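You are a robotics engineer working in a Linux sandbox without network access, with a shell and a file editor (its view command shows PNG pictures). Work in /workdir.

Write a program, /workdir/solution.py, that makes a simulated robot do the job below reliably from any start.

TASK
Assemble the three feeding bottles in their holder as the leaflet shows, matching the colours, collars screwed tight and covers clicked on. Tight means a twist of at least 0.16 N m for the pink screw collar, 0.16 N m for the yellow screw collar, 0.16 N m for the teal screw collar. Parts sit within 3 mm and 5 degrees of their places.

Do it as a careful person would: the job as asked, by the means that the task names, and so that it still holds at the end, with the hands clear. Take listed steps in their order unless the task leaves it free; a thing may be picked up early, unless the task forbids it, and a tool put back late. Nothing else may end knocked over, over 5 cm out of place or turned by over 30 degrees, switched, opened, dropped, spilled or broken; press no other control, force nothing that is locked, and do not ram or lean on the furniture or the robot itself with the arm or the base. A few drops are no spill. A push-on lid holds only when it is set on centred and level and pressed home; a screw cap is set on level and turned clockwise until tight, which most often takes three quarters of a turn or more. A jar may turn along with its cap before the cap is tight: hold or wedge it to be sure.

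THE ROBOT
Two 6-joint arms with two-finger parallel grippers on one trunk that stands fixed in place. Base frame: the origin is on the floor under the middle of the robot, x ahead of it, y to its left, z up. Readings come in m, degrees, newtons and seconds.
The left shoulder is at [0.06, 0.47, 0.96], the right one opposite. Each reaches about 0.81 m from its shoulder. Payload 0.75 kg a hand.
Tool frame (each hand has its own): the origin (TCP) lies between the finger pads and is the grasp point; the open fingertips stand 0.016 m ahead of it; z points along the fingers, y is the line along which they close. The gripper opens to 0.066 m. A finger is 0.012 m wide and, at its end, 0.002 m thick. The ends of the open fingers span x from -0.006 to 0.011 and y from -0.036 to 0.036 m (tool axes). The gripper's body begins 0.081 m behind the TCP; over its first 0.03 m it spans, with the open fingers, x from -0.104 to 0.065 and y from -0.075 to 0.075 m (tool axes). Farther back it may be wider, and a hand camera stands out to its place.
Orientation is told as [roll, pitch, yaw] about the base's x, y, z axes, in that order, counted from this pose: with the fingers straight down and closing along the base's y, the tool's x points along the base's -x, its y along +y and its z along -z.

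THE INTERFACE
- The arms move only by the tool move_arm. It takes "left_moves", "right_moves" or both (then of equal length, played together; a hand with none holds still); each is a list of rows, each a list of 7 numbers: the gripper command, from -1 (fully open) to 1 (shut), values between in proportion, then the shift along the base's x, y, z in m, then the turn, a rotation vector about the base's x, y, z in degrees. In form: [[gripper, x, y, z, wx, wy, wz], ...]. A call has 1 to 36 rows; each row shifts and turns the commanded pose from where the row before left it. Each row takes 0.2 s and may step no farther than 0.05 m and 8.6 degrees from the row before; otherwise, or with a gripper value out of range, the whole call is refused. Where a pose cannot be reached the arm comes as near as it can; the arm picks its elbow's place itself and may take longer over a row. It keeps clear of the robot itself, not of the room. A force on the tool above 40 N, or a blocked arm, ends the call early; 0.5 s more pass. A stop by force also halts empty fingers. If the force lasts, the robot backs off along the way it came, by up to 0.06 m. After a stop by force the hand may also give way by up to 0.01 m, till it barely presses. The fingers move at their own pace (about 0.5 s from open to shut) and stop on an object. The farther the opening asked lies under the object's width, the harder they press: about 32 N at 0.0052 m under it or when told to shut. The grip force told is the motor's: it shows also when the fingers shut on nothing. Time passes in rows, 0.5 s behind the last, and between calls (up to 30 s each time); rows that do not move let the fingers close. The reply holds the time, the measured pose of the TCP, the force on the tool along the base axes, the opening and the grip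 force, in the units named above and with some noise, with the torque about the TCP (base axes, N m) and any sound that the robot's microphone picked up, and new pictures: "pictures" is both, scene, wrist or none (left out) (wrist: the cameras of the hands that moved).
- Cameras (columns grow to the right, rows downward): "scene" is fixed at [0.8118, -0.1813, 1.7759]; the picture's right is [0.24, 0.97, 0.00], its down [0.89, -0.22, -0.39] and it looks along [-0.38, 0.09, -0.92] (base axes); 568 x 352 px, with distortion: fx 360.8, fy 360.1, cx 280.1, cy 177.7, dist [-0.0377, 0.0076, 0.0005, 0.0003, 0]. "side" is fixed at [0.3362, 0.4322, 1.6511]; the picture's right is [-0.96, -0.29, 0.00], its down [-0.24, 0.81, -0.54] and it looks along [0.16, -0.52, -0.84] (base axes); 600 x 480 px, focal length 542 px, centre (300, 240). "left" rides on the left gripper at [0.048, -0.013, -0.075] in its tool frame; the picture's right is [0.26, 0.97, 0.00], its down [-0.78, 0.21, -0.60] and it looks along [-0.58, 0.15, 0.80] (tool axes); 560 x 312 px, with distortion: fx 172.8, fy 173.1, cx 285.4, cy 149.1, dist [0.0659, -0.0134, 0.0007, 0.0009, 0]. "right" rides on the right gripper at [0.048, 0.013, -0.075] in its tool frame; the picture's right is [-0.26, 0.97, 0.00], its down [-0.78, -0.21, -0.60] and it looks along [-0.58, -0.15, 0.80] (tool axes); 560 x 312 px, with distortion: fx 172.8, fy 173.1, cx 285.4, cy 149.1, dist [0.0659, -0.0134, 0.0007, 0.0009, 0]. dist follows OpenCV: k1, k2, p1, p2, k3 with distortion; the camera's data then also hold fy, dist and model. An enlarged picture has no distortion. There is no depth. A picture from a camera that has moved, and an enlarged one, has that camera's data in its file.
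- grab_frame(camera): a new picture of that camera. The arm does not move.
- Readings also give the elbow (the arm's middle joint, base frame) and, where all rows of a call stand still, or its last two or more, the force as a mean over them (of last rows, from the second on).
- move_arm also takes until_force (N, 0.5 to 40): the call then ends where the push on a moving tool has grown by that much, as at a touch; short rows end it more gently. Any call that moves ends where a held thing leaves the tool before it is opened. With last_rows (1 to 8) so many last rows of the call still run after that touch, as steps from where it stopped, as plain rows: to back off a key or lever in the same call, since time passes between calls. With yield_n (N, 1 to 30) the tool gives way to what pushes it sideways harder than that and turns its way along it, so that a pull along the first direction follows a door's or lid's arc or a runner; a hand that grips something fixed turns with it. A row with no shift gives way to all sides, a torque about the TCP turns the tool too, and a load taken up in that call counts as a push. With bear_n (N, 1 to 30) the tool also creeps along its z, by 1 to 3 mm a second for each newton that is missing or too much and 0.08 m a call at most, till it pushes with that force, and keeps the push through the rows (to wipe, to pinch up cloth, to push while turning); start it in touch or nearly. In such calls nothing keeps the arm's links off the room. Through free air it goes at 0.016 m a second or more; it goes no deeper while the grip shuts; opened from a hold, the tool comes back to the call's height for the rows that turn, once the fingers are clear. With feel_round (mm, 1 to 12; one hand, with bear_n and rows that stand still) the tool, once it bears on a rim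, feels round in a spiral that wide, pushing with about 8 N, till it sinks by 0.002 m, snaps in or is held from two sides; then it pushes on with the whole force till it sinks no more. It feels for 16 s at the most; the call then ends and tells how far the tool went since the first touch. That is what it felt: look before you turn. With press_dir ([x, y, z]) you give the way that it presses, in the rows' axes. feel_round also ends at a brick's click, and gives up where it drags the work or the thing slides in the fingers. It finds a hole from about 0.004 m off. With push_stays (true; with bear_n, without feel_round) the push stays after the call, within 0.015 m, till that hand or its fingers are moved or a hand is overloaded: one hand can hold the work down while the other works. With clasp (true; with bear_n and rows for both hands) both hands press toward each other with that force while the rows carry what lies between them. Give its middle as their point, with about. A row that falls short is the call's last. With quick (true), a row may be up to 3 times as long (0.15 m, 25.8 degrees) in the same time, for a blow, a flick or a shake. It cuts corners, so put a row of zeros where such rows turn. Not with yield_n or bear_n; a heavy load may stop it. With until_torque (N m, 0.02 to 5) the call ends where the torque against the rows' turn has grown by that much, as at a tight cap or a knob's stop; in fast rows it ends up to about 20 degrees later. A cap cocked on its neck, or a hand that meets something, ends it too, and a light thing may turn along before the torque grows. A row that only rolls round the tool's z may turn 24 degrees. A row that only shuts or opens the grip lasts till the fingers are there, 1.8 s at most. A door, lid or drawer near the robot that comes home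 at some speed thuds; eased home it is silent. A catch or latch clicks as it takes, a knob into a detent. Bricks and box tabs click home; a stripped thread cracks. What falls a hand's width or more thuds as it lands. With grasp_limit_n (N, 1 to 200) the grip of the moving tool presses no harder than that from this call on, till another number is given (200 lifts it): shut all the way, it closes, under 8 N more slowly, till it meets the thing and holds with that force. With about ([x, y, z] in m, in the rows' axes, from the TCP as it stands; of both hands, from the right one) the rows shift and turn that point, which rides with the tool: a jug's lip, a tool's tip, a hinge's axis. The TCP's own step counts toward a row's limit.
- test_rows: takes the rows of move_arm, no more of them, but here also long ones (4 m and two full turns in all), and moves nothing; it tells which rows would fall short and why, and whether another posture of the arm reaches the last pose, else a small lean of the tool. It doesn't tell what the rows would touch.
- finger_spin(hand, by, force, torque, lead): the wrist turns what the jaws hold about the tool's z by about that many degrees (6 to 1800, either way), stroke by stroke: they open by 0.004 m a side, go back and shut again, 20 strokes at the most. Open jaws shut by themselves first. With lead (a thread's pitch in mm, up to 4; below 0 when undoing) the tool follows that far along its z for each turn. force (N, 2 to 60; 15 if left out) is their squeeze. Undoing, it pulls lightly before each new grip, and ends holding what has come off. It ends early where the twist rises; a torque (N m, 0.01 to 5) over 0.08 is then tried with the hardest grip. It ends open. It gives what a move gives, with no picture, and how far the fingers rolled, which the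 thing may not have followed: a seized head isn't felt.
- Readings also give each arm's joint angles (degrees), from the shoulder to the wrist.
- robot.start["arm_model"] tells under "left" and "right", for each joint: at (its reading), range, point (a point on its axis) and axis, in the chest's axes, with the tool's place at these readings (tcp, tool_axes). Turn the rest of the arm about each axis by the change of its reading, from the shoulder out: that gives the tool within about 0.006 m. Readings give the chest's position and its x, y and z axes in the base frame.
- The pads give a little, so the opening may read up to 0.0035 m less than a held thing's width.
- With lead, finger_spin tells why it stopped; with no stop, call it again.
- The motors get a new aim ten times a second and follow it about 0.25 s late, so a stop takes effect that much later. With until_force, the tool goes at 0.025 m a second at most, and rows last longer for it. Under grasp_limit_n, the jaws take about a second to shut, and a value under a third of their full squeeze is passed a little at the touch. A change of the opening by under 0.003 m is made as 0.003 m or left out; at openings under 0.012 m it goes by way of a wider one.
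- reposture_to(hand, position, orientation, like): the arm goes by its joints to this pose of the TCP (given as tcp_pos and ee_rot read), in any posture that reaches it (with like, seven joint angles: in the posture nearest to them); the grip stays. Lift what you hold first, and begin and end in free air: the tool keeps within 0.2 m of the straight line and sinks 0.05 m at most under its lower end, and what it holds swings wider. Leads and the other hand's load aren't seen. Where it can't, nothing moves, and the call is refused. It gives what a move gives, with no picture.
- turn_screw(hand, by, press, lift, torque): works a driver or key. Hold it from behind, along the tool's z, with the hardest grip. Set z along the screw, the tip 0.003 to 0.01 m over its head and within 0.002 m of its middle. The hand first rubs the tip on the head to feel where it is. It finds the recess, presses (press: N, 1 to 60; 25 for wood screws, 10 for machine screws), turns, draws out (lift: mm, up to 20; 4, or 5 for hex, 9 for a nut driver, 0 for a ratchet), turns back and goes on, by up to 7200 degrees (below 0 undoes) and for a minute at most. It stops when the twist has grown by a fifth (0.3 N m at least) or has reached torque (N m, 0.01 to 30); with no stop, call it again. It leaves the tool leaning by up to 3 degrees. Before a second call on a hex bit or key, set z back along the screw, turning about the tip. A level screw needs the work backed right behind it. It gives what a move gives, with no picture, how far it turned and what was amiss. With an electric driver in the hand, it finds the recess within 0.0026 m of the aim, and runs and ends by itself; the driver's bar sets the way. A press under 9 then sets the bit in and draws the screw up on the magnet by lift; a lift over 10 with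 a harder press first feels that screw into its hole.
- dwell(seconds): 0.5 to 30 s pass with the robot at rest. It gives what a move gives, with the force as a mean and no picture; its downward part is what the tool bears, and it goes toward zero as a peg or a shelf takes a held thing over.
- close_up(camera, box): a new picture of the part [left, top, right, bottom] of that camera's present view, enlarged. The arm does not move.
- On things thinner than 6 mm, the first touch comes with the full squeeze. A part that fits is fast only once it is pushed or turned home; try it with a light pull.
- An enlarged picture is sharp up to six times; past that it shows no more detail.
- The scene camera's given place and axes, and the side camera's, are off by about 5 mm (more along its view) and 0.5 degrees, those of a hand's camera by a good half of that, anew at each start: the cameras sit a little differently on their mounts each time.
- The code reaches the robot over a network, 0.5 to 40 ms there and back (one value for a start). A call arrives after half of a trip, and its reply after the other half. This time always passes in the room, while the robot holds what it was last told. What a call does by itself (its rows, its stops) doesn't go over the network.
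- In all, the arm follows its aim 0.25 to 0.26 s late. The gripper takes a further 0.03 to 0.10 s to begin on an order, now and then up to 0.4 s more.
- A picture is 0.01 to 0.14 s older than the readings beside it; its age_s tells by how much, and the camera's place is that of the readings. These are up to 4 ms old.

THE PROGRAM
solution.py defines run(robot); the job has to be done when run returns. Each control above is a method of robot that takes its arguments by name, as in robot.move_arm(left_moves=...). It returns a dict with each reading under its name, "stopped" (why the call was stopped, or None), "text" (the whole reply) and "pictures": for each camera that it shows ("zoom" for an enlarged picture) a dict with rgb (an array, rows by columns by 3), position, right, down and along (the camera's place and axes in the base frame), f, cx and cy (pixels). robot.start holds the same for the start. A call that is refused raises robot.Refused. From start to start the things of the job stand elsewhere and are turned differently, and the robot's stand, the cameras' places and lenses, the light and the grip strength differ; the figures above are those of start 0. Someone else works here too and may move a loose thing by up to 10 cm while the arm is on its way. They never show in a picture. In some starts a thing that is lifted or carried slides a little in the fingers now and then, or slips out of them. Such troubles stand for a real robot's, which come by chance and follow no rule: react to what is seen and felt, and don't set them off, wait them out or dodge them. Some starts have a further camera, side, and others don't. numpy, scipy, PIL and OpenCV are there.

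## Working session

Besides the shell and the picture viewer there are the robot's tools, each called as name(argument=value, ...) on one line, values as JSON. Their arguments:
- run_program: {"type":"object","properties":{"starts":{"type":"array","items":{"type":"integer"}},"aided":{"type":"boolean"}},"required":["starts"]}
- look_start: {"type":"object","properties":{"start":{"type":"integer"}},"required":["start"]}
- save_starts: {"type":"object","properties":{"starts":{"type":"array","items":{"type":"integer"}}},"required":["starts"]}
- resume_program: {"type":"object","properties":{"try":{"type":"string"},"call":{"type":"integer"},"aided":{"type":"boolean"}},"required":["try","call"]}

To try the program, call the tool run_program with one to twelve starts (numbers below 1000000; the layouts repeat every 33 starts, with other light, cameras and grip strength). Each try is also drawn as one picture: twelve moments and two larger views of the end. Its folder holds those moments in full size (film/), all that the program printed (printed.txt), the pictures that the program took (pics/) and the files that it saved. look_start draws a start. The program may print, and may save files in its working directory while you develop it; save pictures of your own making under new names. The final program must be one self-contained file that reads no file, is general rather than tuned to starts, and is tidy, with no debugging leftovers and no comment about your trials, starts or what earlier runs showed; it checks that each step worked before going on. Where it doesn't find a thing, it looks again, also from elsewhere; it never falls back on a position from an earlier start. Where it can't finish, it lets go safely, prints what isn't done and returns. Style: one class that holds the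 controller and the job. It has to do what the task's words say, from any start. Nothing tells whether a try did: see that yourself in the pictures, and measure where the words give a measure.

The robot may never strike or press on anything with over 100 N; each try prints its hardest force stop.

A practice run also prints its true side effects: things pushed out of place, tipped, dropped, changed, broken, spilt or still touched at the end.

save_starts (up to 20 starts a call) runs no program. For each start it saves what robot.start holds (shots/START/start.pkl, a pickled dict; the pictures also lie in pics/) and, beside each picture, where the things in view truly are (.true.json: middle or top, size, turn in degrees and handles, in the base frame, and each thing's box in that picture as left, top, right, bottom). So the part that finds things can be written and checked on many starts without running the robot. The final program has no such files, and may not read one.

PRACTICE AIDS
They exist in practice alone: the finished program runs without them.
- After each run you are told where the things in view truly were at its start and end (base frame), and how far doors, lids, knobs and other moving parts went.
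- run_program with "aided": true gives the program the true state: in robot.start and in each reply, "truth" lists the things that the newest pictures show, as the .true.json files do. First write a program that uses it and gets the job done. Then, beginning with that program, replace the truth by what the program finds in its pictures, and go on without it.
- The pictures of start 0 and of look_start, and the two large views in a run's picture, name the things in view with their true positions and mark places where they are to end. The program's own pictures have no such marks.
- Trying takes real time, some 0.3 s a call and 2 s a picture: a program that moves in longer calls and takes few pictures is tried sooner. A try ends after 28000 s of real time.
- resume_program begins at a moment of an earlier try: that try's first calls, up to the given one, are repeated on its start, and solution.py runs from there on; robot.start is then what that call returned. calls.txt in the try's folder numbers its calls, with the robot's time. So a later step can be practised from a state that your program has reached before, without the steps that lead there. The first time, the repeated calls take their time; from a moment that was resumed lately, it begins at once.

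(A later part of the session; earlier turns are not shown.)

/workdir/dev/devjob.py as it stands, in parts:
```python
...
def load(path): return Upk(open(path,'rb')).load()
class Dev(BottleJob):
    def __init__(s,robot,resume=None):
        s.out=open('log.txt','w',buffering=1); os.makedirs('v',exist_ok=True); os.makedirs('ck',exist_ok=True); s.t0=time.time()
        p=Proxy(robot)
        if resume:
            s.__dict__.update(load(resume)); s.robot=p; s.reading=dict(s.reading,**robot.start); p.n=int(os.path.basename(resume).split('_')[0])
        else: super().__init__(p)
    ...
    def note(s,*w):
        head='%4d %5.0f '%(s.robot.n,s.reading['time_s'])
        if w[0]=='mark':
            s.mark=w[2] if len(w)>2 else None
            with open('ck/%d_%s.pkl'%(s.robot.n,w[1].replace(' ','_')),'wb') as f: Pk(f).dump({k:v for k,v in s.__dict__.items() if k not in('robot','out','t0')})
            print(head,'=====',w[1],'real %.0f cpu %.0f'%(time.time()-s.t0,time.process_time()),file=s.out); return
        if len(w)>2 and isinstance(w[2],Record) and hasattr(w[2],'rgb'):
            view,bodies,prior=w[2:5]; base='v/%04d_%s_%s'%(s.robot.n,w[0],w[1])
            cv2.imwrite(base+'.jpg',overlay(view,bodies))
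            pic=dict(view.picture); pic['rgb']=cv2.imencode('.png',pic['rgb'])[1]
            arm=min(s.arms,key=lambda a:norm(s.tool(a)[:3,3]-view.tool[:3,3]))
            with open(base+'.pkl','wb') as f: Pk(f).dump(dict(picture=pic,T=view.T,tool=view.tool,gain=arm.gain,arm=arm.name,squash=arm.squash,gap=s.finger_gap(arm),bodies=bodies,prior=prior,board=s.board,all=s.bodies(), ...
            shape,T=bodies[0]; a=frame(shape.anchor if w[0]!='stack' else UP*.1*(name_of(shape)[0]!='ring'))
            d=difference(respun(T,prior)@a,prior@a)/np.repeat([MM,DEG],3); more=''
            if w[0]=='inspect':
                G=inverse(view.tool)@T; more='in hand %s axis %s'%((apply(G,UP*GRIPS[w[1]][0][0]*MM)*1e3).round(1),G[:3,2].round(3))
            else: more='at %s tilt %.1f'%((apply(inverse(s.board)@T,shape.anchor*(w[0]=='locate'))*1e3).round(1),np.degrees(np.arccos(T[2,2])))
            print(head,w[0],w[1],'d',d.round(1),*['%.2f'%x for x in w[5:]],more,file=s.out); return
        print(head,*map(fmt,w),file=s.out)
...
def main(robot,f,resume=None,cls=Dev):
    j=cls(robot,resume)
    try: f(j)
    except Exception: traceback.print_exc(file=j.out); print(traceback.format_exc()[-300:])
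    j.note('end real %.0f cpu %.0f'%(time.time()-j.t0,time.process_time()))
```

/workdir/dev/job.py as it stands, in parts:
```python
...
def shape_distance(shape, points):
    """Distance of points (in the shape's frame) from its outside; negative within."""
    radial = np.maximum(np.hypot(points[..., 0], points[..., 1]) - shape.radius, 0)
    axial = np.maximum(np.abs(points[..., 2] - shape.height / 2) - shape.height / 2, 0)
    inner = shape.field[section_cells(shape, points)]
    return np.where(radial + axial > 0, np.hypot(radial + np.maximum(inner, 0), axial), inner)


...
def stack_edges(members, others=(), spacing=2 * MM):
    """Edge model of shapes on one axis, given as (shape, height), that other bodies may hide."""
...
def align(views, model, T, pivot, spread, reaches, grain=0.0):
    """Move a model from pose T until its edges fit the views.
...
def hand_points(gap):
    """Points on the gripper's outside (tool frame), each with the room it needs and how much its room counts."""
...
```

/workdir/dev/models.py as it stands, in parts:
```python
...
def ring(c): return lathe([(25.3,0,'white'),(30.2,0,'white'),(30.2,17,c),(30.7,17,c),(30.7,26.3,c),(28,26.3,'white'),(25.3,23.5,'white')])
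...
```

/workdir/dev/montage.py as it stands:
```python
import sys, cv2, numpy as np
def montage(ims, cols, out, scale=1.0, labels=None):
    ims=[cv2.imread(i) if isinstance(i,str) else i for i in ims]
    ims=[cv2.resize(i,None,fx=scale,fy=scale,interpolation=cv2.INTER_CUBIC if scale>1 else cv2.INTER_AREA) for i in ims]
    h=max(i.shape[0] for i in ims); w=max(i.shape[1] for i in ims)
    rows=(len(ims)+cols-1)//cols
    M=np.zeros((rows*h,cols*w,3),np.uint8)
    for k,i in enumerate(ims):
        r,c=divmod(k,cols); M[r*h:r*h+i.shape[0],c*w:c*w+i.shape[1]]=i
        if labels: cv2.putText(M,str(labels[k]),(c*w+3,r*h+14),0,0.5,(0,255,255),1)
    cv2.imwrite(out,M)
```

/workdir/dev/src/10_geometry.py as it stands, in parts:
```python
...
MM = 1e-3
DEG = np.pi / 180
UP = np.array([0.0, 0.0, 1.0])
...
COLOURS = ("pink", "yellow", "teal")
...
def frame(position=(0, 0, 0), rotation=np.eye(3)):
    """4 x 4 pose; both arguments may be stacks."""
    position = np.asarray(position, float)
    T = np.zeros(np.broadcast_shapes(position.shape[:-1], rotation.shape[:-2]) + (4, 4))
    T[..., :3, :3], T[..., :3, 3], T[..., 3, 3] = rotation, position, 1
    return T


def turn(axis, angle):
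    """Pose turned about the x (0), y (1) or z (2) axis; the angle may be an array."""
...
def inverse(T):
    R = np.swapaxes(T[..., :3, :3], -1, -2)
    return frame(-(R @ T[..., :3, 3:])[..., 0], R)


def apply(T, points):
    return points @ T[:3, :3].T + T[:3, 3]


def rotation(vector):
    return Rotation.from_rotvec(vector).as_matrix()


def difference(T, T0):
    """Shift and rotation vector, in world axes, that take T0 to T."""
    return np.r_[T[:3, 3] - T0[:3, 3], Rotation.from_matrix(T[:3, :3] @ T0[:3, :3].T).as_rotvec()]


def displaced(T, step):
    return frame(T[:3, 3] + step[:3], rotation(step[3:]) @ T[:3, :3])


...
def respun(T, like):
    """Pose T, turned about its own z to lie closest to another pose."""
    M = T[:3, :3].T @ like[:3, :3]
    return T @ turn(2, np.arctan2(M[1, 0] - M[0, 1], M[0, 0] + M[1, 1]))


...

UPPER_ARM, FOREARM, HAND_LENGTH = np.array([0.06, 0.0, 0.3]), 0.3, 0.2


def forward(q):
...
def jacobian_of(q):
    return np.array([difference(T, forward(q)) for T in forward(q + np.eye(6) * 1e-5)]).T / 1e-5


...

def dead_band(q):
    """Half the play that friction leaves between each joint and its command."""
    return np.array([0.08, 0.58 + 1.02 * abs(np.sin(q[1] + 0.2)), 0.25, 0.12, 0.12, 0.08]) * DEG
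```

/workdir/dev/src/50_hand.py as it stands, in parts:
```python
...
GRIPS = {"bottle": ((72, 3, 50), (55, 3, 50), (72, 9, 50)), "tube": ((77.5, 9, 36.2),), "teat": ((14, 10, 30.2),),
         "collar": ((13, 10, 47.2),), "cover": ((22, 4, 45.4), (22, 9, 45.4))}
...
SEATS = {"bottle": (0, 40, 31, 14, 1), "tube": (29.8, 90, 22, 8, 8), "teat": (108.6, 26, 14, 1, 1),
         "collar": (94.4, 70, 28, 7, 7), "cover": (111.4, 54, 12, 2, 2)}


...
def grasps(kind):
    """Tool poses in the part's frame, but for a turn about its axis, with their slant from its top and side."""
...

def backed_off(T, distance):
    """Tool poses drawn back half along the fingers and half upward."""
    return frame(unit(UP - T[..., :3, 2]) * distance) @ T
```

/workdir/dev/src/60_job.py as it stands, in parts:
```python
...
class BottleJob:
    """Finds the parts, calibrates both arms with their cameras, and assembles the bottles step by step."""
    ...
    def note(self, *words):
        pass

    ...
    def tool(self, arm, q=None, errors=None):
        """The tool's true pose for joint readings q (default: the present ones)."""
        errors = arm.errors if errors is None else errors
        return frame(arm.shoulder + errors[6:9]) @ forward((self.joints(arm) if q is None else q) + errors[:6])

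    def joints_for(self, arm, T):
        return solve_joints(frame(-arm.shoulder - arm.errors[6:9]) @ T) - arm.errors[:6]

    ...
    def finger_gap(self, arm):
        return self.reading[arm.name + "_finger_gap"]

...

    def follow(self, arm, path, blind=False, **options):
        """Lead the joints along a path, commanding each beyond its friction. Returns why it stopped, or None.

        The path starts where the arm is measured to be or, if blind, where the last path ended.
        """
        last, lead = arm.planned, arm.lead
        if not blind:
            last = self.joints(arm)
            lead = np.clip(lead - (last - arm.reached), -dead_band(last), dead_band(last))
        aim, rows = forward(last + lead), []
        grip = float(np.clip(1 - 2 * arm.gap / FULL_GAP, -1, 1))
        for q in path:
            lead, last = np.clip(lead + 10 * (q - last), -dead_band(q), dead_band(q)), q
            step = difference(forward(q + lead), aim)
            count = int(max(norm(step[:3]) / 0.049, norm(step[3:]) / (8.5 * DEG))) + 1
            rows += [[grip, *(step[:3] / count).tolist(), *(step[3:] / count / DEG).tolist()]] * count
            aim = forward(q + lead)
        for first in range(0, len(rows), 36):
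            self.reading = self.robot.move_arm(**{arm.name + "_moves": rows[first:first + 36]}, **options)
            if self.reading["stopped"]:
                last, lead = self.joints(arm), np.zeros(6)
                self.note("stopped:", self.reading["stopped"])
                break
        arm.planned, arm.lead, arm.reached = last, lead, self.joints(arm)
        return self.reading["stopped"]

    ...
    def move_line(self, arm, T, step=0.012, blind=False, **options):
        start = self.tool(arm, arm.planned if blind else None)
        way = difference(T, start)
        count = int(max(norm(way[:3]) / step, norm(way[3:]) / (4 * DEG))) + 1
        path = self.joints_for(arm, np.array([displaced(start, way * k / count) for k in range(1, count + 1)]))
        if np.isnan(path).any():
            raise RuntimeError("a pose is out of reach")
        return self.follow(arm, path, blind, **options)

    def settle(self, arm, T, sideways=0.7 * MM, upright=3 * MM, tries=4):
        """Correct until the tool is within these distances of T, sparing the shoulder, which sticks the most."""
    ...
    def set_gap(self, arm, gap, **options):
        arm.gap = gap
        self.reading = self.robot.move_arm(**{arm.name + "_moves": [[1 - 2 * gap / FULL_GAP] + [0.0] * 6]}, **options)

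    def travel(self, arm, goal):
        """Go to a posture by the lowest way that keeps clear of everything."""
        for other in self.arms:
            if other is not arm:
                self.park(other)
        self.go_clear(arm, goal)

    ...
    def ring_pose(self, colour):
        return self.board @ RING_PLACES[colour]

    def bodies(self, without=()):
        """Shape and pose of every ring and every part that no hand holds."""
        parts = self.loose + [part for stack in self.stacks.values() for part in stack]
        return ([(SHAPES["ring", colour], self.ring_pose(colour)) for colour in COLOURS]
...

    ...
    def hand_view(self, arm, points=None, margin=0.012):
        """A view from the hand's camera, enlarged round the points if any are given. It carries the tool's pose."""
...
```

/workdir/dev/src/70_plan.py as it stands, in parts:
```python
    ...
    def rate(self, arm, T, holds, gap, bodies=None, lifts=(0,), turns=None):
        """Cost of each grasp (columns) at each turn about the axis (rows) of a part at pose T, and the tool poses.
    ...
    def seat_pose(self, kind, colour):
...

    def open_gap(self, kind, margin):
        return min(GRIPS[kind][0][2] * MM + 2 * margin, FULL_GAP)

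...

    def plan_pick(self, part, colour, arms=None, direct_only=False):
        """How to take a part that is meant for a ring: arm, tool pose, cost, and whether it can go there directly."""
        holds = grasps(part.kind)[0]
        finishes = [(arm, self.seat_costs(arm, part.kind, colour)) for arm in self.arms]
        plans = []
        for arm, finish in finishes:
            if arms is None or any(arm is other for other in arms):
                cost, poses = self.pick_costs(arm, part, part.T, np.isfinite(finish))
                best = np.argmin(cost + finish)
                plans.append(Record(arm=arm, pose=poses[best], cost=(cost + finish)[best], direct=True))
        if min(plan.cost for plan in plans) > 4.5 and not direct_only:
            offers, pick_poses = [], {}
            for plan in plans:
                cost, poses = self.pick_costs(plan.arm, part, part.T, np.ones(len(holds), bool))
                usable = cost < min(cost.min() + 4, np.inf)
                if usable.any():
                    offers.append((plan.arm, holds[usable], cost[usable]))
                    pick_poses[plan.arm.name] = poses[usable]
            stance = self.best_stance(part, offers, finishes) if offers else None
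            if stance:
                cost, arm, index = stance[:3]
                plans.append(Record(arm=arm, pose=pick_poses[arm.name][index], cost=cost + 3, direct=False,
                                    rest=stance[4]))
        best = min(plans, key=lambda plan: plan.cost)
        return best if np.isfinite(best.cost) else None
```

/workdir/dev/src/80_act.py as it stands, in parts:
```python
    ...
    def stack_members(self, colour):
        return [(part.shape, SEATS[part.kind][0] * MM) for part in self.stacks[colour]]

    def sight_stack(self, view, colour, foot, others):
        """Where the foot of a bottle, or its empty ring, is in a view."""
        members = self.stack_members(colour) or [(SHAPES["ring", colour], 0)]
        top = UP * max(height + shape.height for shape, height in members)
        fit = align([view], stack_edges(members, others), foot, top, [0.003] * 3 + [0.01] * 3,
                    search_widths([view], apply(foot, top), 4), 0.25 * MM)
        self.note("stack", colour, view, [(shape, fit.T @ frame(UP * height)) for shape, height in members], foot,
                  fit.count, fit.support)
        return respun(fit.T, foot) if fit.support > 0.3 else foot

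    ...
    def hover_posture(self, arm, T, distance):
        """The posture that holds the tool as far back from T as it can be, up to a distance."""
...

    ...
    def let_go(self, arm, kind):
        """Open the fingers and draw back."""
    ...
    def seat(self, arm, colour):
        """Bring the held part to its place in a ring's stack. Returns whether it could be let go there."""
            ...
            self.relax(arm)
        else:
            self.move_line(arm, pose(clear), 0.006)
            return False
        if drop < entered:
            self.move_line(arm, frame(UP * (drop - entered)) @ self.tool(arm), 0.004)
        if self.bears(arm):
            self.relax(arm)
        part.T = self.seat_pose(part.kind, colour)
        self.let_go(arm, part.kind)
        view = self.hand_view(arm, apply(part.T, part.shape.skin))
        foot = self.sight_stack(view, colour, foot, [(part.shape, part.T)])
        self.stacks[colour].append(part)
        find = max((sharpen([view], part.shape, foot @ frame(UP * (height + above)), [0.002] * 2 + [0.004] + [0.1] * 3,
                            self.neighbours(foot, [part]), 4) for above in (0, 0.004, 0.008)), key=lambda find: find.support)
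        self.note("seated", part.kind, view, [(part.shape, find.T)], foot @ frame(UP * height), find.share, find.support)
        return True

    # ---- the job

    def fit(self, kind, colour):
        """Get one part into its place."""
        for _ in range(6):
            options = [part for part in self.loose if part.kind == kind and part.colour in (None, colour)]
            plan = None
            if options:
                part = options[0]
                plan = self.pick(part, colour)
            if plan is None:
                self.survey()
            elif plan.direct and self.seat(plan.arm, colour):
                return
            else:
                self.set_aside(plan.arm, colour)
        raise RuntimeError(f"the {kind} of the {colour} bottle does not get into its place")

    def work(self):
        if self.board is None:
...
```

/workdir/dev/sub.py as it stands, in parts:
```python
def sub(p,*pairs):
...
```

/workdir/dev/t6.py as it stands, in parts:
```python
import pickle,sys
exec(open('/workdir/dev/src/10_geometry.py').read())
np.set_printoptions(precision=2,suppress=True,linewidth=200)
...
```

```bash
cd /workdir; sed 's/  */ /g; s/\[ /[/g' runs/018_start49/log.txt | cut -d' ' -f4- | cut -c1-190; grep -i -E 'crack|sound|click' runs/018_start49/calls.log | sed 's/  */ /g' | cut -c1-30,140-400 | head
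```

```text
lean 1.4 e d-1.9 r-1.6 z-0.6 tilt 0.9/0.2 F d-0.8 r5.9 z2.3 Mf -0.20 tw -0.01 g46.8 
lean 2.8 e d-2.1 r-2.2 z-0.6 tilt 0.8/0.1 F d-2.4 r9.6 z1.2 Mf -0.29 tw 0.08 g46.8 
lean 4.2 e d-2.6 r-2.0 z-0.7 tilt 0.7/0.0 F d-3.2 r12.0 z1.0 Mf -0.31 tw 0.09 g46.8 
lean 5.6 e d-3.3 r-2.0 z-0.8 tilt 0.6/0.1 F d-3.2 r8.5 z1.4 Mf -0.21 tw -0.00 g46.8 
lean 7.0 e d-2.5 r-1.4 z-0.4 tilt 0.4/-0.1 F d-5.6 r9.3 z1.7 Mf -0.46 tw 0.02 g46.8 y-42 t7 REL 75 H[0]
a 90 e d-1.1 r-1.3 z-0.3 tilt 0.9/0.2 F d-5.1 r12.1 z1.5 Mf -0.39 tw 0.06 g46.8 y-43 t8 REL 66 H[0]
a 80 e d-1.0 r-1.0 z-0.3 tilt 0.9/0.4 F d-5.3 r11.3 z2.5 Mf -0.33 tw 0.09 g46.8 y-46 t8 REL 59 H[0]
a 70 e d-0.3 r-2.1 z-0.2 tilt 1.2/0.5 F d-5.2 r11.7 z1.2 Mf -0.34 tw 0.20 g47.0 y-47 t9 REL 51 H[0]
a 60 e d-0.0 r-2.6 z-0.4 tilt 1.2/0.9 F d-5.2 r9.6 z2.3 Mf -0.33 tw 0.25 g47.0 y-49 t9 REL 43 H[1]
a 50 e d1.4 r-3.2 z0.1 tilt 1.5/1.2 F d-5.5 r8.1 z2.7 Mf -0.46 tw 0.44 g47.0 y-50 t9 REL 34 H[1]
a 40 e d2.5 r-4.4 z0.2 tilt 1.2/1.6 F d-7.2 r-2.8 z9.6 Mf -0.93 tw 0.38 g46.4 y-52 t10 REL 34 H[3]
a 30 e d3.2 r-4.5 z-0.0 tilt 1.8/2.3 F d-7.7 r-7.1 z10.7 Mf -1.12 tw 0.81 g46.4 y-55 t11 REL 34 H[4]
a 20 e d2.2 r-4.1 z-0.6 tilt 0.5/2.1 F d-6.7 r-6.1 z10.8 Mf -0.80 tw 0.16 g46.4 y-68 t11 REL 35 H[2]
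a 10 e d4.7 r-4.7 z-0.6 tilt 1.0/3.1 F d-7.0 r-8.2 z11.5 Mf -1.11 tw 0.67 g46.8 y-72 t13 REL 34 H[4]
unloaded e d5.0 r-1.1 z-0.5 tilt 1.6/2.0 F d3.0 r10.4 z-1.5 Mf 0.26 tw -0.05 g46.6 y-73 t5 REL 34 H[0]
lean 1.6 e d-0.8 r-1.7 z-0.4 tilt 0.7/0.3 F d-2.4 r9.0 z1.0 Mf -0.30 tw 0.03 g46.8 
lean 3.2 e d-1.5 r-2.3 z-0.3 tilt 0.5/0.0 F d-4.7 r10.7 z1.6 Mf -0.38 tw 0.04 g46.8 
lean 4.8 e d0.9 r-1.6 z0.1 tilt 0.6/-0.1 F d-6.1 r7.9 z1.0 Mf -0.42 tw 0.12 g46.6 
lean 6.4 e d1.1 r-1.2 z0.2 tilt -0.1/-0.1 F d-7.7 r11.3 z0.8 Mf -0.62 tw 0.22 g46.6 
lean 8.0 e d4.7 r-1.2 z1.9 tilt -0.5/-0.3 F d-9.0 r11.4 z2.4 Mf -0.78 tw 0.26 g46.8 y-72 t12 REL 35 H[4]
a 90 e d10.8 r-0.8 z2.6 tilt -0.4/0.1 F d-5.9 r11.5 z2.8 Mf -0.50 tw 0.29 g47.2 y-73 t13 REL 35 H[6]
a 80 e d13.6 r-0.9 z2.9 tilt -0.1/0.0 F d-6.1 r11.0 z3.8 Mf -0.47 tw 0.61 g47.0 y-75 t14 REL 35 H[7]
a 70 e d15.6 r-1.2 z3.4 tilt 0.2/0.2 F d-3.5 r11.6 z2.0 Mf -0.09 tw 0.57 g47.3 y-77 t14 REL 34 H[8]
a 60 e d15.3 r-1.5 z4.1 tilt 0.2/0.4 F d-4.1 r9.2 z4.3 Mf -0.19 tw 0.37 g46.6 y-80 t15 REL 35 H[8]
a 50 e d13.9 r-2.1 z4.2 tilt 0.2/0.7 F d-5.5 r9.8 z4.8 Mf -0.36 tw 0.36 g46.3 y-86 t15 REL 34 H[9]
a 40 e d13.0 r-2.8 z3.3 tilt 0.3/0.8 F d-7.2 r-7.6 z12.5 Mf -0.76 tw 0.38 g46.1 y-97 t17 REL 34 H[8]
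a 30 e d13.4 r-2.4 z3.3 tilt 0.2/1.2 F d-7.3 r-4.2 z13.5 Mf -0.78 tw 0.26 g42.7 y-97 t20 REL 34 H[10]
stopped: stopped in row 2 (right hand): the held thing left the tool; the commanded pose is now the measured one
a 20 e d23.5 r-3.6 z-2.9 tilt -1.2/1.8 F d1.7 r8.0 z0.6 Mf 0.19 tw -0.07 g0.0 y-97 t33 REL 30 H[23]
a 10 e d27.4 r-8.0 z-10.2 tilt -3.0/1.4 F d-2.5 r-5.6 z2.7 Mf -0.41 tw 0.02 g0.0 y-97 t39 REL 28 H[29]
unloaded e d-0.5 r1.7 z3.9 tilt 0.8/-0.4 F d1.1 r11.0 z-0.8 Mf 0.21 tw -0.11 g0.0 y-96 t20 REL 33 H[10]
lean 2.0 e d0.1 r-2.7 z-1.9 tilt 0.7/0.7 F d-0.5 r9.6 z1.9 Mf -0.07 tw 0.03 g46.6 
lean 4.0 e d0.8 r-2.2 z-2.2 tilt 0.6/0.7 F d-2.8 r6.5 z1.2 Mf -0.23 tw 0.03 g46.6 
lean 6.0 e d6.2 r-1.2 z-2.0 tilt -0.2/0.4 F d-3.3 r9.7 z1.0 Mf -0.31 tw 0.02 g46.6 
lean 8.0 e d5.1 r-1.4 z-2.1 tilt -0.4/0.6 F d-6.4 r5.7 z1.2 Mf -0.66 tw 0.04 g46.6 
lean 10.0 e d4.5 r-1.9 z-2.0 tilt -0.8/0.6 F d-9.0 r1.5 z1.4 Mf -0.90 tw 0.12 g46.6 y-98 t14 REL 35 H[4]
a 90 e d10.6 r-1.9 z-1.0 tilt -0.3/0.6 F d-6.7 r8.3 z3.8 Mf -0.69 tw 0.43 g47.2 y-99 t16 REL 35 H[6]
a 80 e d13.6 r-1.8 z-1.7 tilt -0.5/0.7 F d-4.7 r9.8 z2.3 Mf -0.48 tw 0.23 g46.6 y-102 t16 REL 35 H[7]
a 70 e d16.5 r-2.7 z-2.7 tilt -0.1/1.3 F d-4.7 r7.7 z1.5 Mf -0.44 tw 0.50 g46.4 y-108 t16 REL 35 H[7]
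a 60 e d19.0 r-3.5 z-2.8 tilt -0.1/1.6 F d-3.4 r7.3 z4.0 Mf -0.36 tw 0.59 g46.4 y-115 t16 REL 34 H[7]
a 50 e d21.5 r-3.6 z-2.4 tilt -0.4/1.7 F d-1.8 r5.3 z4.2 Mf -0.22 tw 0.49 g46.6 y-124 t16 REL 34 H[7]
a 40 e d20.6 r-2.8 z-2.6 tilt -0.1/1.8 F d-4.6 r-6.3 z9.0 Mf -0.57 tw 0.37 g46.4 y-128 t15 REL 34 H[6]
a 30 e d18.5 r-2.4 z-2.8 tilt 0.1/2.2 F d-5.7 r-5.7 z10.7 Mf -0.57 tw 0.43 g45.7 y-129 t15 REL 34 H[6]
a 20 e d15.4 r-2.4 z-4.1 tilt -0.5/2.4 F d-5.2 r-3.4 z10.8 Mf -0.49 tw 0.11 g42.5 y-127 t15 REL 34 H[6]
a 10 e d14.7 r-2.7 z-3.0 tilt -0.7/2.5 F d-7.3 r-4.9 z12.3 Mf -0.80 tw 0.09 g39.2 y-126 t17 REL 34 H[8]
stopped: stopped in row 4 (right hand): the held thing left the tool; the commanded pose is now the measured one
unloaded e d0.8 r2.0 z-0.2 tilt 1.5/1.7 F d-0.2 r6.4 z0.4 Mf -0.05 tw -0.10 g0.0 y-134 t6 REL 34 H[6]
end real 508 cpu 3
```

```bash
cd /workdir
cd dev; cat sub.py; python - <<'E'
from sub import sub
sub('10_geometry.py',('''def dead_band(q):''','''def bend(q, force):
    """How far the soft joints must be commanded beyond posture q for the tool to exert a force."""
    return jacobian_of(q)[:3].T @ force / JOINT_STIFFNESS


def dead_band(q):'''),
('''np.array([0.06, 0.0, 0.3]), 0.3, 0.2
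''','''np.array([0.06, 0.0, 0.3]), 0.3, 0.2
JOINT_STIFFNESS = np.array([65, 400, 340, 16, 55, 16])
'''))
sub('50_hand.py',('''"collar": (94.4, 70, 28, 7, 7), "cover": (111.4, 54, 12, 2, 2)}
''','''"collar": (95.2, 69, 27, 7, 6), "cover": (112.2, 54, 12, 2, 2)}
# The collar's thread: how far it sinks and turns. The twist that ends the turning is safely over the 0.16 N m asked.
THREAD_DEPTH, THREAD_TURN, TIGHT_TWIST = 6.5 * MM, 720 * DEG, 0.25
# Tipped this far on the edge of its foot, a bottle is wedged in its ring.
WEDGE_TILT, FOOT_RADIUS = 7 * DEG, 22.5 * MM
'''),
('''def backed_off(T, distance):''','''def tipped(foot, way, angle):
    """The foot of a bottle that is tipped sideways on its edge."""
    edge = foot[:3, 3] + FOOT_RADIUS * way
    return frame(edge, rotation(np.cross(UP, way) * angle)) @ frame(-edge) @ foot


def backed_off(T, distance):'''))
sub('60_job.py',('def follow(self, arm, path, blind=False, **options):','def follow(self, arm, path, blind=False, smooth=False, **options):'),
('''        The path starts where the arm is measured to be or, if blind, where the last path ended.
''','''        The path starts where the arm is measured to be or, if blind, where the last path ended.
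        If smooth, the allowance for friction stays as it is, so that the rows show the path alone.
'''),
('''            lead, last = np.clip(lead + 10 * (q - last), -dead_band(q), dead_band(q)), q
''','''            lead, last = lead if smooth else np.clip(lead + 10 * (q - last), -dead_band(q), dead_band(q)), q
'''),
('''        path = self.joints_for(arm, np.array([displaced(start, way * k / count) for k in range(1, count + 1)]))
        if np.isnan(path).any():
            raise RuntimeError("a pose is out of reach")
        return self.follow(arm, path, blind, **options)
''','''        return self.move_through(arm, [displaced(start, way * k / count) for k in range(1, count + 1)], blind=blind,
                                 **options)

    def move_through(self, arm, poses, forces=np.zeros(3), **options):
        """Lead the tool through poses while it exerts a force, or one for each pose."""
        path = self.joints_for(arm, np.array(poses))
        if np.isnan(path).any():
            raise RuntimeError("a pose is out of reach")
        forces = np.broadcast_to(forces, (len(path), 3))
        return self.follow(arm, [q + bend(q, force) for q, force in zip(path, forces)], **options)
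'''))
sub('70_plan.py',('''    def plan_pick(self, part''','''    def plan_strokes(self, colour):
        """How to turn a collar: arm, grasp, the way to wedge the bottle, and the turns at which a stroke starts and ends."""
        holds, slant, camera_under = grasps("collar")
        usable = camera_under & (slant > 12 * DEG) & (slant < 72 * DEG)
        holds, slant = frame(-UP * 0.004) @ holds[usable], slant[usable]
        foot, level, gap = self.ring_pose(colour), frame(UP * SEATS["collar"][0] * MM), self.open_gap("collar", 0.006)
        angles = np.arange(165, -166, -7.5) * DEG
        plans = []
        for arm in self.arms:
            upright = self.rate(arm, foot @ level, holds, gap, self.bodies(), (0, THREAD_DEPTH), turn(2, angles))[0]
            for way in np.outer([1, -1], self.board[:3, 1]):
                cost = np.maximum(upright, self.rate(arm, tipped(foot, way, WEDGE_TILT) @ level, holds, gap - 0.012,
                                                     self.bodies(self.stacks[colour]), (0,), turn(2, angles))[0])
                for steps in (6, 8, 10, 12, 14, 16):
                    worst = np.lib.stride_tricks.sliding_window_view(cost, steps + 1, 0).max(-1) + slant + 24 / steps
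                    first, index = np.unravel_index(worst.argmin(), worst.shape)
                    plans.append(Record(arm=arm, hold=holds[index], way=way, cost=worst.min(), first=angles[first],
                                        last=angles[first + steps]))
        best = min(plans, key=lambda plan: plan.cost)
        if not np.isfinite(best.cost):
            raise RuntimeError(f"there is no way to turn the {colour} collar")
        return best

    def plan_pick(self, part'''))
sub('80_act.py',('''        return [(part.shape, SEATS[part.kind][0] * MM) for part in self.stacks[colour]]''','''        return [(part.shape, part.level) for part in self.stacks[colour]]'''),
('''        fit = align([view], stack_edges(members, others), foot, top,''','''        foot = frame([*foot[:2, 3], self.ring_pose(colour)[2, 3]], self.board[:3, :3])
        fit = align([view], stack_edges(members, others), foot, top,'''),
('''        return respun(fit.T, foot) if fit.support > 0.3 else foot''','''        return frame(apply(fit.T, top) - top, self.board[:3, :3]) if fit.support > 0.3 else foot'''),
('''        part.T = self.seat_pose(part.kind, colour)
''','''        part.T, part.level = self.seat_pose(part.kind, colour), height
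'''),
('''    # ---- the job
''','''    # ---- screwing and pressing

    def stroke(self, plan, foot, level, first, last, wedge):
        """Grip a collar and turn it clockwise, pressing its bottle down or, with a wedging force, tipping it.

        Returns the turn at which it ended, and whether the twist ended it.
        """
        arm, place = plan.arm, frame(UP * level)
        self.settle(arm, foot @ place @ turn(2, first) @ plan.hold, MM, 2 * MM, 2)
        self.set_gap(arm, 0, grasp_limit_n=200)
        if abs(self.finger_gap(arm) / MM - GRIPS["collar"][0][2]) > 4:
            raise RuntimeError("the fingers do not meet the collar")
        grasp = inverse(foot @ place @ turn(2, first)) @ self.tool(arm)
        tilt, force = WEDGE_TILT * (wedge > 0), wedge * plan.way - (10 if wedge else 14) * UP
        shares = np.linspace(0, 1, 6 if wedge else 3)[:, None]

        def pose(angle, share=1.0):
            return tipped(foot, plan.way, share * tilt) @ place @ turn(2, angle) @ grasp

        self.move_through(arm, [pose(first, share) for share in shares[1:, 0]], shares[1:] * force)
        self.note("leaning", difference(self.tool(arm), pose(first)) / np.repeat([MM, DEG], 3), self.reading[arm.name + "_ft_force"])
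        angles = np.linspace(first, last, int((first - last) / ((2.5 if wedge else 7) * DEG)) + 2)[1:]
        stopped = self.move_through(arm, [pose(angle) for angle in angles], force, blind=True, smooth=True,
                                    **({"until_torque": TIGHT_TWIST} if wedge else {}))
        end = first + difference(self.tool(arm), pose(first))[3:] @ tipped(foot, plan.way, tilt)[:3, 2]
        self.note("stroke", wedge, (first - end) / DEG, difference(self.tool(arm), pose(end)) / np.repeat([MM, DEG], 3), self.reading[arm.name + "_ft_force"], self.reading[arm.name + "_moment"], self.finger_gap(arm) / MM)
        self.move_through(arm, [pose(end, share) for share in shares[-2::-1, 0]], shares[-2::-1] * force * (not stopped),
                          blind=True)
        self.set_gap(arm, self.open_gap("collar", 0.006))
        return end, "torque" in (stopped or "")

    def screw(self, colour):
        """Run a collar down its thread, then tighten it until the twist stops it twice in a row."""
        collar, foot, plan = self.stacks[colour][-1], self.ring_pose(colour), self.plan_strokes(colour)
        arm, angle, turned, wedge, stops = plan.arm, plan.first, 0.0, 0.0, 0
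        self.note("strokes", arm.name, plan.first / DEG, plan.last / DEG, plan.cost, plan.way, np.degrees(np.arccos(-plan.hold[2, 2])))
        arm.gap = self.open_gap("collar", 0.006)
        self.travel(arm, self.hover_posture(arm, collar.T @ turn(2, angle) @ plan.hold, 0.04))
        while turned < 2.5 * THREAD_TURN:
            collar.level = SEATS["collar"][0] * MM + THREAD_DEPTH * max(1 - turned / THREAD_TURN, 0)
            first = plan.first - 15 * DEG * stops
            arc = [foot @ frame(UP * collar.level) @ turn(2, between) @ plan.hold
                   for between in np.linspace(angle, first, int(abs(first - angle) / (8 * DEG)) + 2)]
            self.move_line(arm, arc[0], 0.01)
            self.move_through(arm, arc[1:])
            foot = self.sight_stack(self.hand_view(arm, apply(collar.T, collar.shape.skin), 0.02), colour, foot, [])
            angle, tight = self.stroke(plan, foot, collar.level, first, plan.last, wedge)
            self.note("truth", colour)
            turned += first - angle
            if tight and stops and first - angle < 15 * DEG:
                break
            stops = int(tight)
            if turned > 0.95 * THREAD_TURN and not tight:
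                wedge = min(max(wedge + 0.5, 2), 3.5)
        else:
            raise RuntimeError(f"the {colour} collar does not get tight")
        self.let_go(arm, "collar")

    def press(self, arm, colour):
        """Press a cover down with the shut fingertips until it clicks."""
        cover, foot = self.stacks[colour][-1], self.ring_pose(colour)
        turned, top = self.tool(arm)[:3, :3], UP * (cover.level + cover.shape.height)

        def pose(above):
            return frame(apply(foot, top) + UP * above, turned) @ frame([-0.005, 0, -0.016])

        self.move_line(arm, frame(UP * 0.02) @ self.tool(arm))
        arm.gap = 0.002
        self.move_line(arm, pose(0.012))
        foot = self.sight_stack(self.hand_view(arm, apply(cover.T, cover.shape.skin), 0.02), colour, foot, [])
        self.settle(arm, pose(0.008), 1.5 * MM)
        self.move_line(arm, pose(0), 0.004)
        drift = np.zeros(6)
        for force in (6, 12, 18, 24, 30, 36, 42, 48):
            stopped = self.move_through(arm, [displaced(pose(0), -drift)], -force * UP, blind=True)
            error = difference(self.tool(arm), pose(0))
            self.note("press", force, error / np.repeat([MM, DEG], 3), self.reading[arm.name + "_ft_force"], self.reading["text"].count("click"))
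            drift += error * [0.7, 0.7, 0, 0.7, 0.7, 0]
            if stopped or "click" in self.reading["text"]:
                break
        self.move_through(arm, [pose(0), pose(0.01), pose(0.03)], blind=True)

    # ---- the job
'''),
('''            elif plan.direct and self.seat(plan.arm, colour):
                return
''','''            elif plan.direct and self.seat(plan.arm, colour):
                if kind == "collar":
                    self.screw(colour)
                if kind == "cover":
                    self.press(plan.arm, colour)
                return
'''))
s=open('devjob.py').read()
s=s.replace("""        if w[0]=='mark':""","""        if w[0]=='truth':
            if s.robot.truth:
                s.robot.grab_frame(camera='scene')
                w=[' | '.join('%s %s y%.0f t%s'%(t['name'][-6:],t['centre'][2],t['yaw'],t['tilt']) for t in s.robot.truth if (w[1] in t['name'] and t['centre'][2]>.8) or 'holder' in t['name'])]
            else: return
        if w[0]=='mark':""").replace("""s.robot=p; s.reading=dict(s.reading,**robot.start);""","""s.robot=p; s.reading=dict(s.reading,**robot.start); [setattr(x,'level',getattr(x,'level',SEATS[x.kind][0]*MM)) for st in s.stacks.values() for x in st];""")
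open('devjob.py','w').write(s)
E
python build.py; cd ..; cat > solution.py <<'E'
import sys; sys.path.insert(0,'/workdir/dev')
from devjob import *
def exp(j):
    for c in COLOURS[::-1]: j.screw(c)
    j.note('mark','screwed')
    j.work()
def run(robot): main(robot,exp,'/workdir/runs/012_start49/ck/369_collar_teal.pkl')
E
cd dev; cat > w4.py <<'E'
from devjob import *
import time
class R: pass
j=BottleJob.__new__(BottleJob); j.__dict__.update(load('/workdir/runs/012_start49/ck/369_collar_teal.pkl'))
b0=j.board.copy(); j.loose=[]
for x,y in ((.435,.005),(.585,-.045),(.535,-.095),(.485,.055)):
    j.board=frame([x,y,b0[2,3]]); j.leaflet=None
    for c in COLOURS:
        for p in j.stacks[c]: p.T=j.seat_pose(p.kind,c)
    for c in COLOURS:
        t=time.time(); p=j.plan_strokes(c); print(x,y,c,p.arm.name,round(p.first/DEG),round(p.last/DEG),'cost %.1f'%p.cost,p.way,round(np.degrees(np.arccos(-p.hold[2,2]))),'%.1fs'%(time.time()-t))
E
python w4.py
```

```text
def sub(p,*pairs):
    p='/workdir/dev/src/'+p; s=open(p).read()
    for a,b in pairs:
        assert s.count(a)==1,(p,a,s.count(a)); s=s.replace(a,b)
    open(p,'w').write(s)
0.435 0.005 pink left 15 -105 cost 1.9 [0. 1. 0.] 15 0.1s
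0.435 0.005 yellow left -22 -82 cost 4.8 [-0. -1. -0.] 20 0.2s
0.435 0.005 teal right 105 -15 cost 1.9 [-0. -1. -0.] 15 0.1s
0.585 -0.045 pink left -15 -60 cost 5.2 [0. 1. 0.] 40 0.0sTraceback (most recent call last):
  File "/workdir/dev/w4.py", line 11, in <module>
    t=time.time(); p=j.plan_strokes(c); print(x,y,c,p.arm.name,round(p.first/DEG),round(p.last/DEG),'cost %.1f'%p.cost,p.way,round(np.degrees(np.arccos(-p.hold[2,2]))),'%.1fs'%(time.time()-t))
                     ~~~~~~~~~~~~~~^^^
  File "/workdir/dev/job.py", line 1383, in plan_strokes
    raise RuntimeError(f"there is no way to turn the {colour} collar")
RuntimeError: there is no way to turn the yellow collar
```

```bash
cd /workdir/dev; cat > w5.py <<'E'
from devjob import *
j=BottleJob.__new__(BottleJob); j.__dict__.update(load('/workdir/runs/012_start49/ck/369_collar_teal.pkl'))
b0=j.board.copy(); j.loose=[]
holds,slant,under=grasps('collar'); holds=frame(-UP*.004)@holds[under]; slant=slant[under]
A=turn(2,np.arange(120,-31,-7.5)*DEG)
f=lambda c:''.join('.' if not np.isfinite(x) else str(min(int(x),9)) for x in c)
for x,y in ((.435,.005),(.585,-.045)):
    j.board=frame([x,y,b0[2,3]]); j.leaflet=None
    for c in COLOURS:
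        for p in j.stacks[c]: p.T=j.seat_pose(p.kind,c)
    arm=j.arms[1]; foot=j.ring_pose('yellow'); L=frame(UP*.0952)
    C=[j.rate(arm,foot@L,holds,.059,None,(0,),A)[0],j.rate(arm,foot@L,holds,.059,j.bodies(),(0,),A)[0]]
    for s in (1,-1):
        T=tipped(foot,np.array([0,s,0]),WEDGE_TILT)@L
        C+=[j.rate(arm,T,holds,.047,None,(0,),A)[0],j.rate(arm,T,holds,.047,j.bodies(j.stacks['yellow']),(0,),A)[0]]
    print('   free | bodies | +y free | +y bodies | -y free | -y bodies (120..-30)')
    for k in range(3,15): print(round(slant[k]/DEG),' | '.join(f(c[:,k]) for c in C))
E
python w5.py
```

```text
   free | bodies | +y free | +y bodies | -y free | -y bodies (120..-30)
15 .....1000000001...... | .....1000000001...... | ..................... | ..................... | 10000000000000000001. | 1000000000...1100111.
20 ...00000000000001.... | ...10000000100001.... | .........1........... | .........1........... | 00000000000000000000. | 210000001.....100000.
25 ..0000000000000001... | ..211111001.100001... | .....000000000....... | .....100000000....... | 00000000000000000000. | ..11110.......100000.
30 .10000000000000000... | .21...1101..100000... | ...1000000000001..... | ...3211000000001..... | 000000000000000000001 | ..11111.......1000001
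35 .000000000000000001.. | ........2....100001.. | ...00000000000001.... | .......0000000001.... | 0000000001.1000000001 | ...111........1000001
40 .000000001100000000.. | .............100000.. | ..000000000000000.... | .......1000000000.... | 00000000.....00000001 | ....1.........1000001
45 .0000001....0000000.. | .............100000.. | ..0000000000000001... | .......12.00000001... | 00000001.....10000001 | ....1..........000001
50 1000000.....1000000.. | .............200000.. | .1000001...0000000... | ...........1000001... | 00000001.....1000000. | ..............200000.
55 1000000.....1000000.. | .............200000.. | .100000.....000000... | ............000000... | 000000013....1000000. | ..............200000.
60 10000001....1000000.. | ..............00001.. | .000000.....000000... | ............000000... | 000000113...31100000. | ...............10000.
65 20000012....2100000.. | ..............10001.. | .000000....2000000... | ............100000... | 10000112.....2110000. | ...............10000.
70 20000012....2110000.. | ..............10001.. | .0000012...2100000... | ............100000... | 10001123......111001. | ..............311001.
   free | bodies | +y free | +y bodies | -y free | -y bodies (120..-30)
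15 ..................... | ..................... | ..................... | ..................... | ..................... | .....................
20 ..................... | ..................... | ..................... | ..................... | ..................... | .....................
25 ..................... | ..................... | ..................... | ..................... | ..................... | .....................
30 ..................... | ..................... | ..................... | ..................... | ........1000000...... | ..............2......
35 .........00001....... | .............2....... | ..................... | ..................... | .......0000000001.... | ..............111....
40 .......100000001..... | .............101..... | ..........111........ | ..........111........ | ......000000000001... | ..............1001...
45 ......10000000001.... | .............1001.... | ........0000001...... | ........2.00001...... | .....100001..10000... | ...............000...
50 ......0000...0000.... | .............2000.... | .......000000001..... | ..........100001..... | .....10001....1000... | ..............2000...
55 .....1000.....0002... | ..............0002... | ......1000..1000..... | ............1000..... | .....00001....10001.. | ..............30001..
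60 .....1000.....0001... | ..............1001... | ......000....0001.... | .............0001.... | .....00001....10001.. | ...............0001..
65 .....1000.....0001... | ..............1001... | .....2001....1001.... | .............1001.... | .....000013...10001.. | ...............1001..
70 .....10012...21001... | ..............1001... | .....1001....1000.... | .............1000.... | .....10012....21001.. | ..............41001..
```

```bash
cd /workdir/dev; ls v | head -60 | tr '\n' ' '; ls ../runs/006_start33/pics | head -50 | tr '\n' ' '; cat > w6.py <<'E'
from devjob import *
j=BottleJob.__new__(BottleJob); j.__dict__.update(load('/workdir/runs/012_start49/ck/369_collar_teal.pkl'))
b0=j.board.copy(); j.loose=[]; j.leaflet=None
for c in COLOURS:
    for p in j.stacks[c]: p.T=j.seat_pose(p.kind,c)
holds,slant,under=grasps('collar'); holds=holds[under]; slant=slant[under]
P=hand_points(.059); T=j.ring_pose('yellow')@frame(UP*.0952)
for k in (7,8,9):
  for a in (15,30,45,60,75):
    W=apply(T@turn(2,a*DEG)@holds[k],P[:,:3]); d=np.min([shape_distance(p.shape,apply(inverse(p.T),W)) for p in j.stacks['teal']],0)
    print(round(slant[k]/DEG),a,'%.0f'%(d.min()*1e3),(P[d.argmin(),:3]*1e3).round(),end=' | ')
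  print()
E
python w6.py
```

```text
a.txt b.txt colours.txt layouts.pkl m.png m1.png m2.png m3.png m4.png reg33.pkl reg36.pkl reg43.pkl reg46.pkl reg62.pkl reg63.pkl samples.pkl 000_left.json 000_left.png 000_right.json 000_right.png 000_scene.json 000_scene.png 000_side.json 000_side.png 004_scene.json 004_scene.png 005_zoom.json 005_zoom.png 006_zoom.json 006_zoom.png 007_zoom.json 007_zoom.png 008_zoom.json 008_zoom.png 009_zoom.json 009_zoom.png 010_zoom.json 010_zoom.png 011_zoom.json 011_zoom.png 012_zoom.json 012_zoom.png 013_zoom.json 013_zoom.png 014_zoom.json 014_zoom.png 015_zoom.json 015_zoom.png 016_zoom.json 016_zoom.png 017_zoom.json 017_zoom.png 018_zoom.json 018_zoom.png 019_zoom.json 019_zoom.png 020_zoom.json 020_zoom.png 021_zoom.json 021_zoom.png 022_zoom.json 022_zoom.png 023_zoom.json 023_zoom.png 024_zoom.json 024_zoom.png 35 15 13 [ 11. -47. -18.] | 35 30 4 [ 20. -47. -18.] | 35 45 -2 [ 27. -54. -35.] | 35 60 7 [ 33. -42. -74.] | 35 75 3 [ 38. -26. -72.] | 
40 15 12 [ 17. -43. -10.] | 40 30 3 [ 23. -50. -26.] | 40 45 -6 [ 27. -54. -35.] | 40 60 5 [ 24. -32. -58.] | 40 75 1 [ 38. -26. -72.] | 
45 15 11 [ 20. -47. -18.] | 45 30 -1 [ 23. -50. -26.] | 45 45 -9 [ 27. -54. -35.] | 45 60 2 [ 25. -32. -46.] | 45 75 1 [ 33. -25. -74.] | 
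```

```bash
cd /workdir/dev; python - <<'E'
import pickle,numpy as np
L=pickle.load(open('../runs/006_start33/log.pkl','rb'))
print(type(L),len(L))
shots=L[1]
for i,s in enumerate(shots):
    t=s[0] if isinstance(s,(tuple,list)) else s.get('tag')
    if 'finger' in str(t) or 'grip' in str(t): print(i,t,type(s),[type(x) for x in s] if isinstance(s,(tuple,list)) else s.keys())
E
grep -l finger t*.py u*.py
```

```text
<class 'tuple'> 3
43 finger <class 'dict'> dict_keys(['cam', 'tag', 'pic', 'r', 'truth'])
44 finger <class 'dict'> dict_keys(['cam', 'tag', 'pic', 'r', 'truth'])
45 finger <class 'dict'> dict_keys(['cam', 'tag', 'pic', 'r', 'truth'])
46 finger <class 'dict'> dict_keys(['cam', 'tag', 'pic', 'r', 'truth'])
47 grip <class 'dict'> dict_keys(['cam', 'tag', 'pic', 'r', 'truth'])
48 grip <class 'dict'> dict_keys(['cam', 'tag', 'pic', 'r', 'truth'])
58 finger <class 'dict'> dict_keys(['cam', 'tag', 'pic', 'r', 'truth'])
59 finger <class 'dict'> dict_keys(['cam', 'tag', 'pic', 'r', 'truth'])
60 finger <class 'dict'> dict_keys(['cam', 'tag', 'pic', 'r', 'truth'])
61 finger <class 'dict'> dict_keys(['cam', 'tag', 'pic', 'r', 'truth'])
t4.py
```

```bash
cd /workdir/dev; python - <<'E'
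import pickle,numpy as np,cv2
from montage import montage
L=pickle.load(open('../runs/006_start33/log.pkl','rb'))[1]
ims=[]
for i in (43,45,47,48):
    r=L[i]['pic']['rgb']
    if r.ndim<3: r=cv2.imdecode(r,1)
    print(i,L[i]['cam'],r.shape)
    ims.append((255*(r[:,:,::-1]/255.)**.55).astype(np.uint8))
montage(ims,2,'v/m.png')
E
```

```text
43 left (312, 560, 3)
45 left (312, 560, 3)
47 scene (351, 568, 3)
48 scene (351, 568, 3)
```

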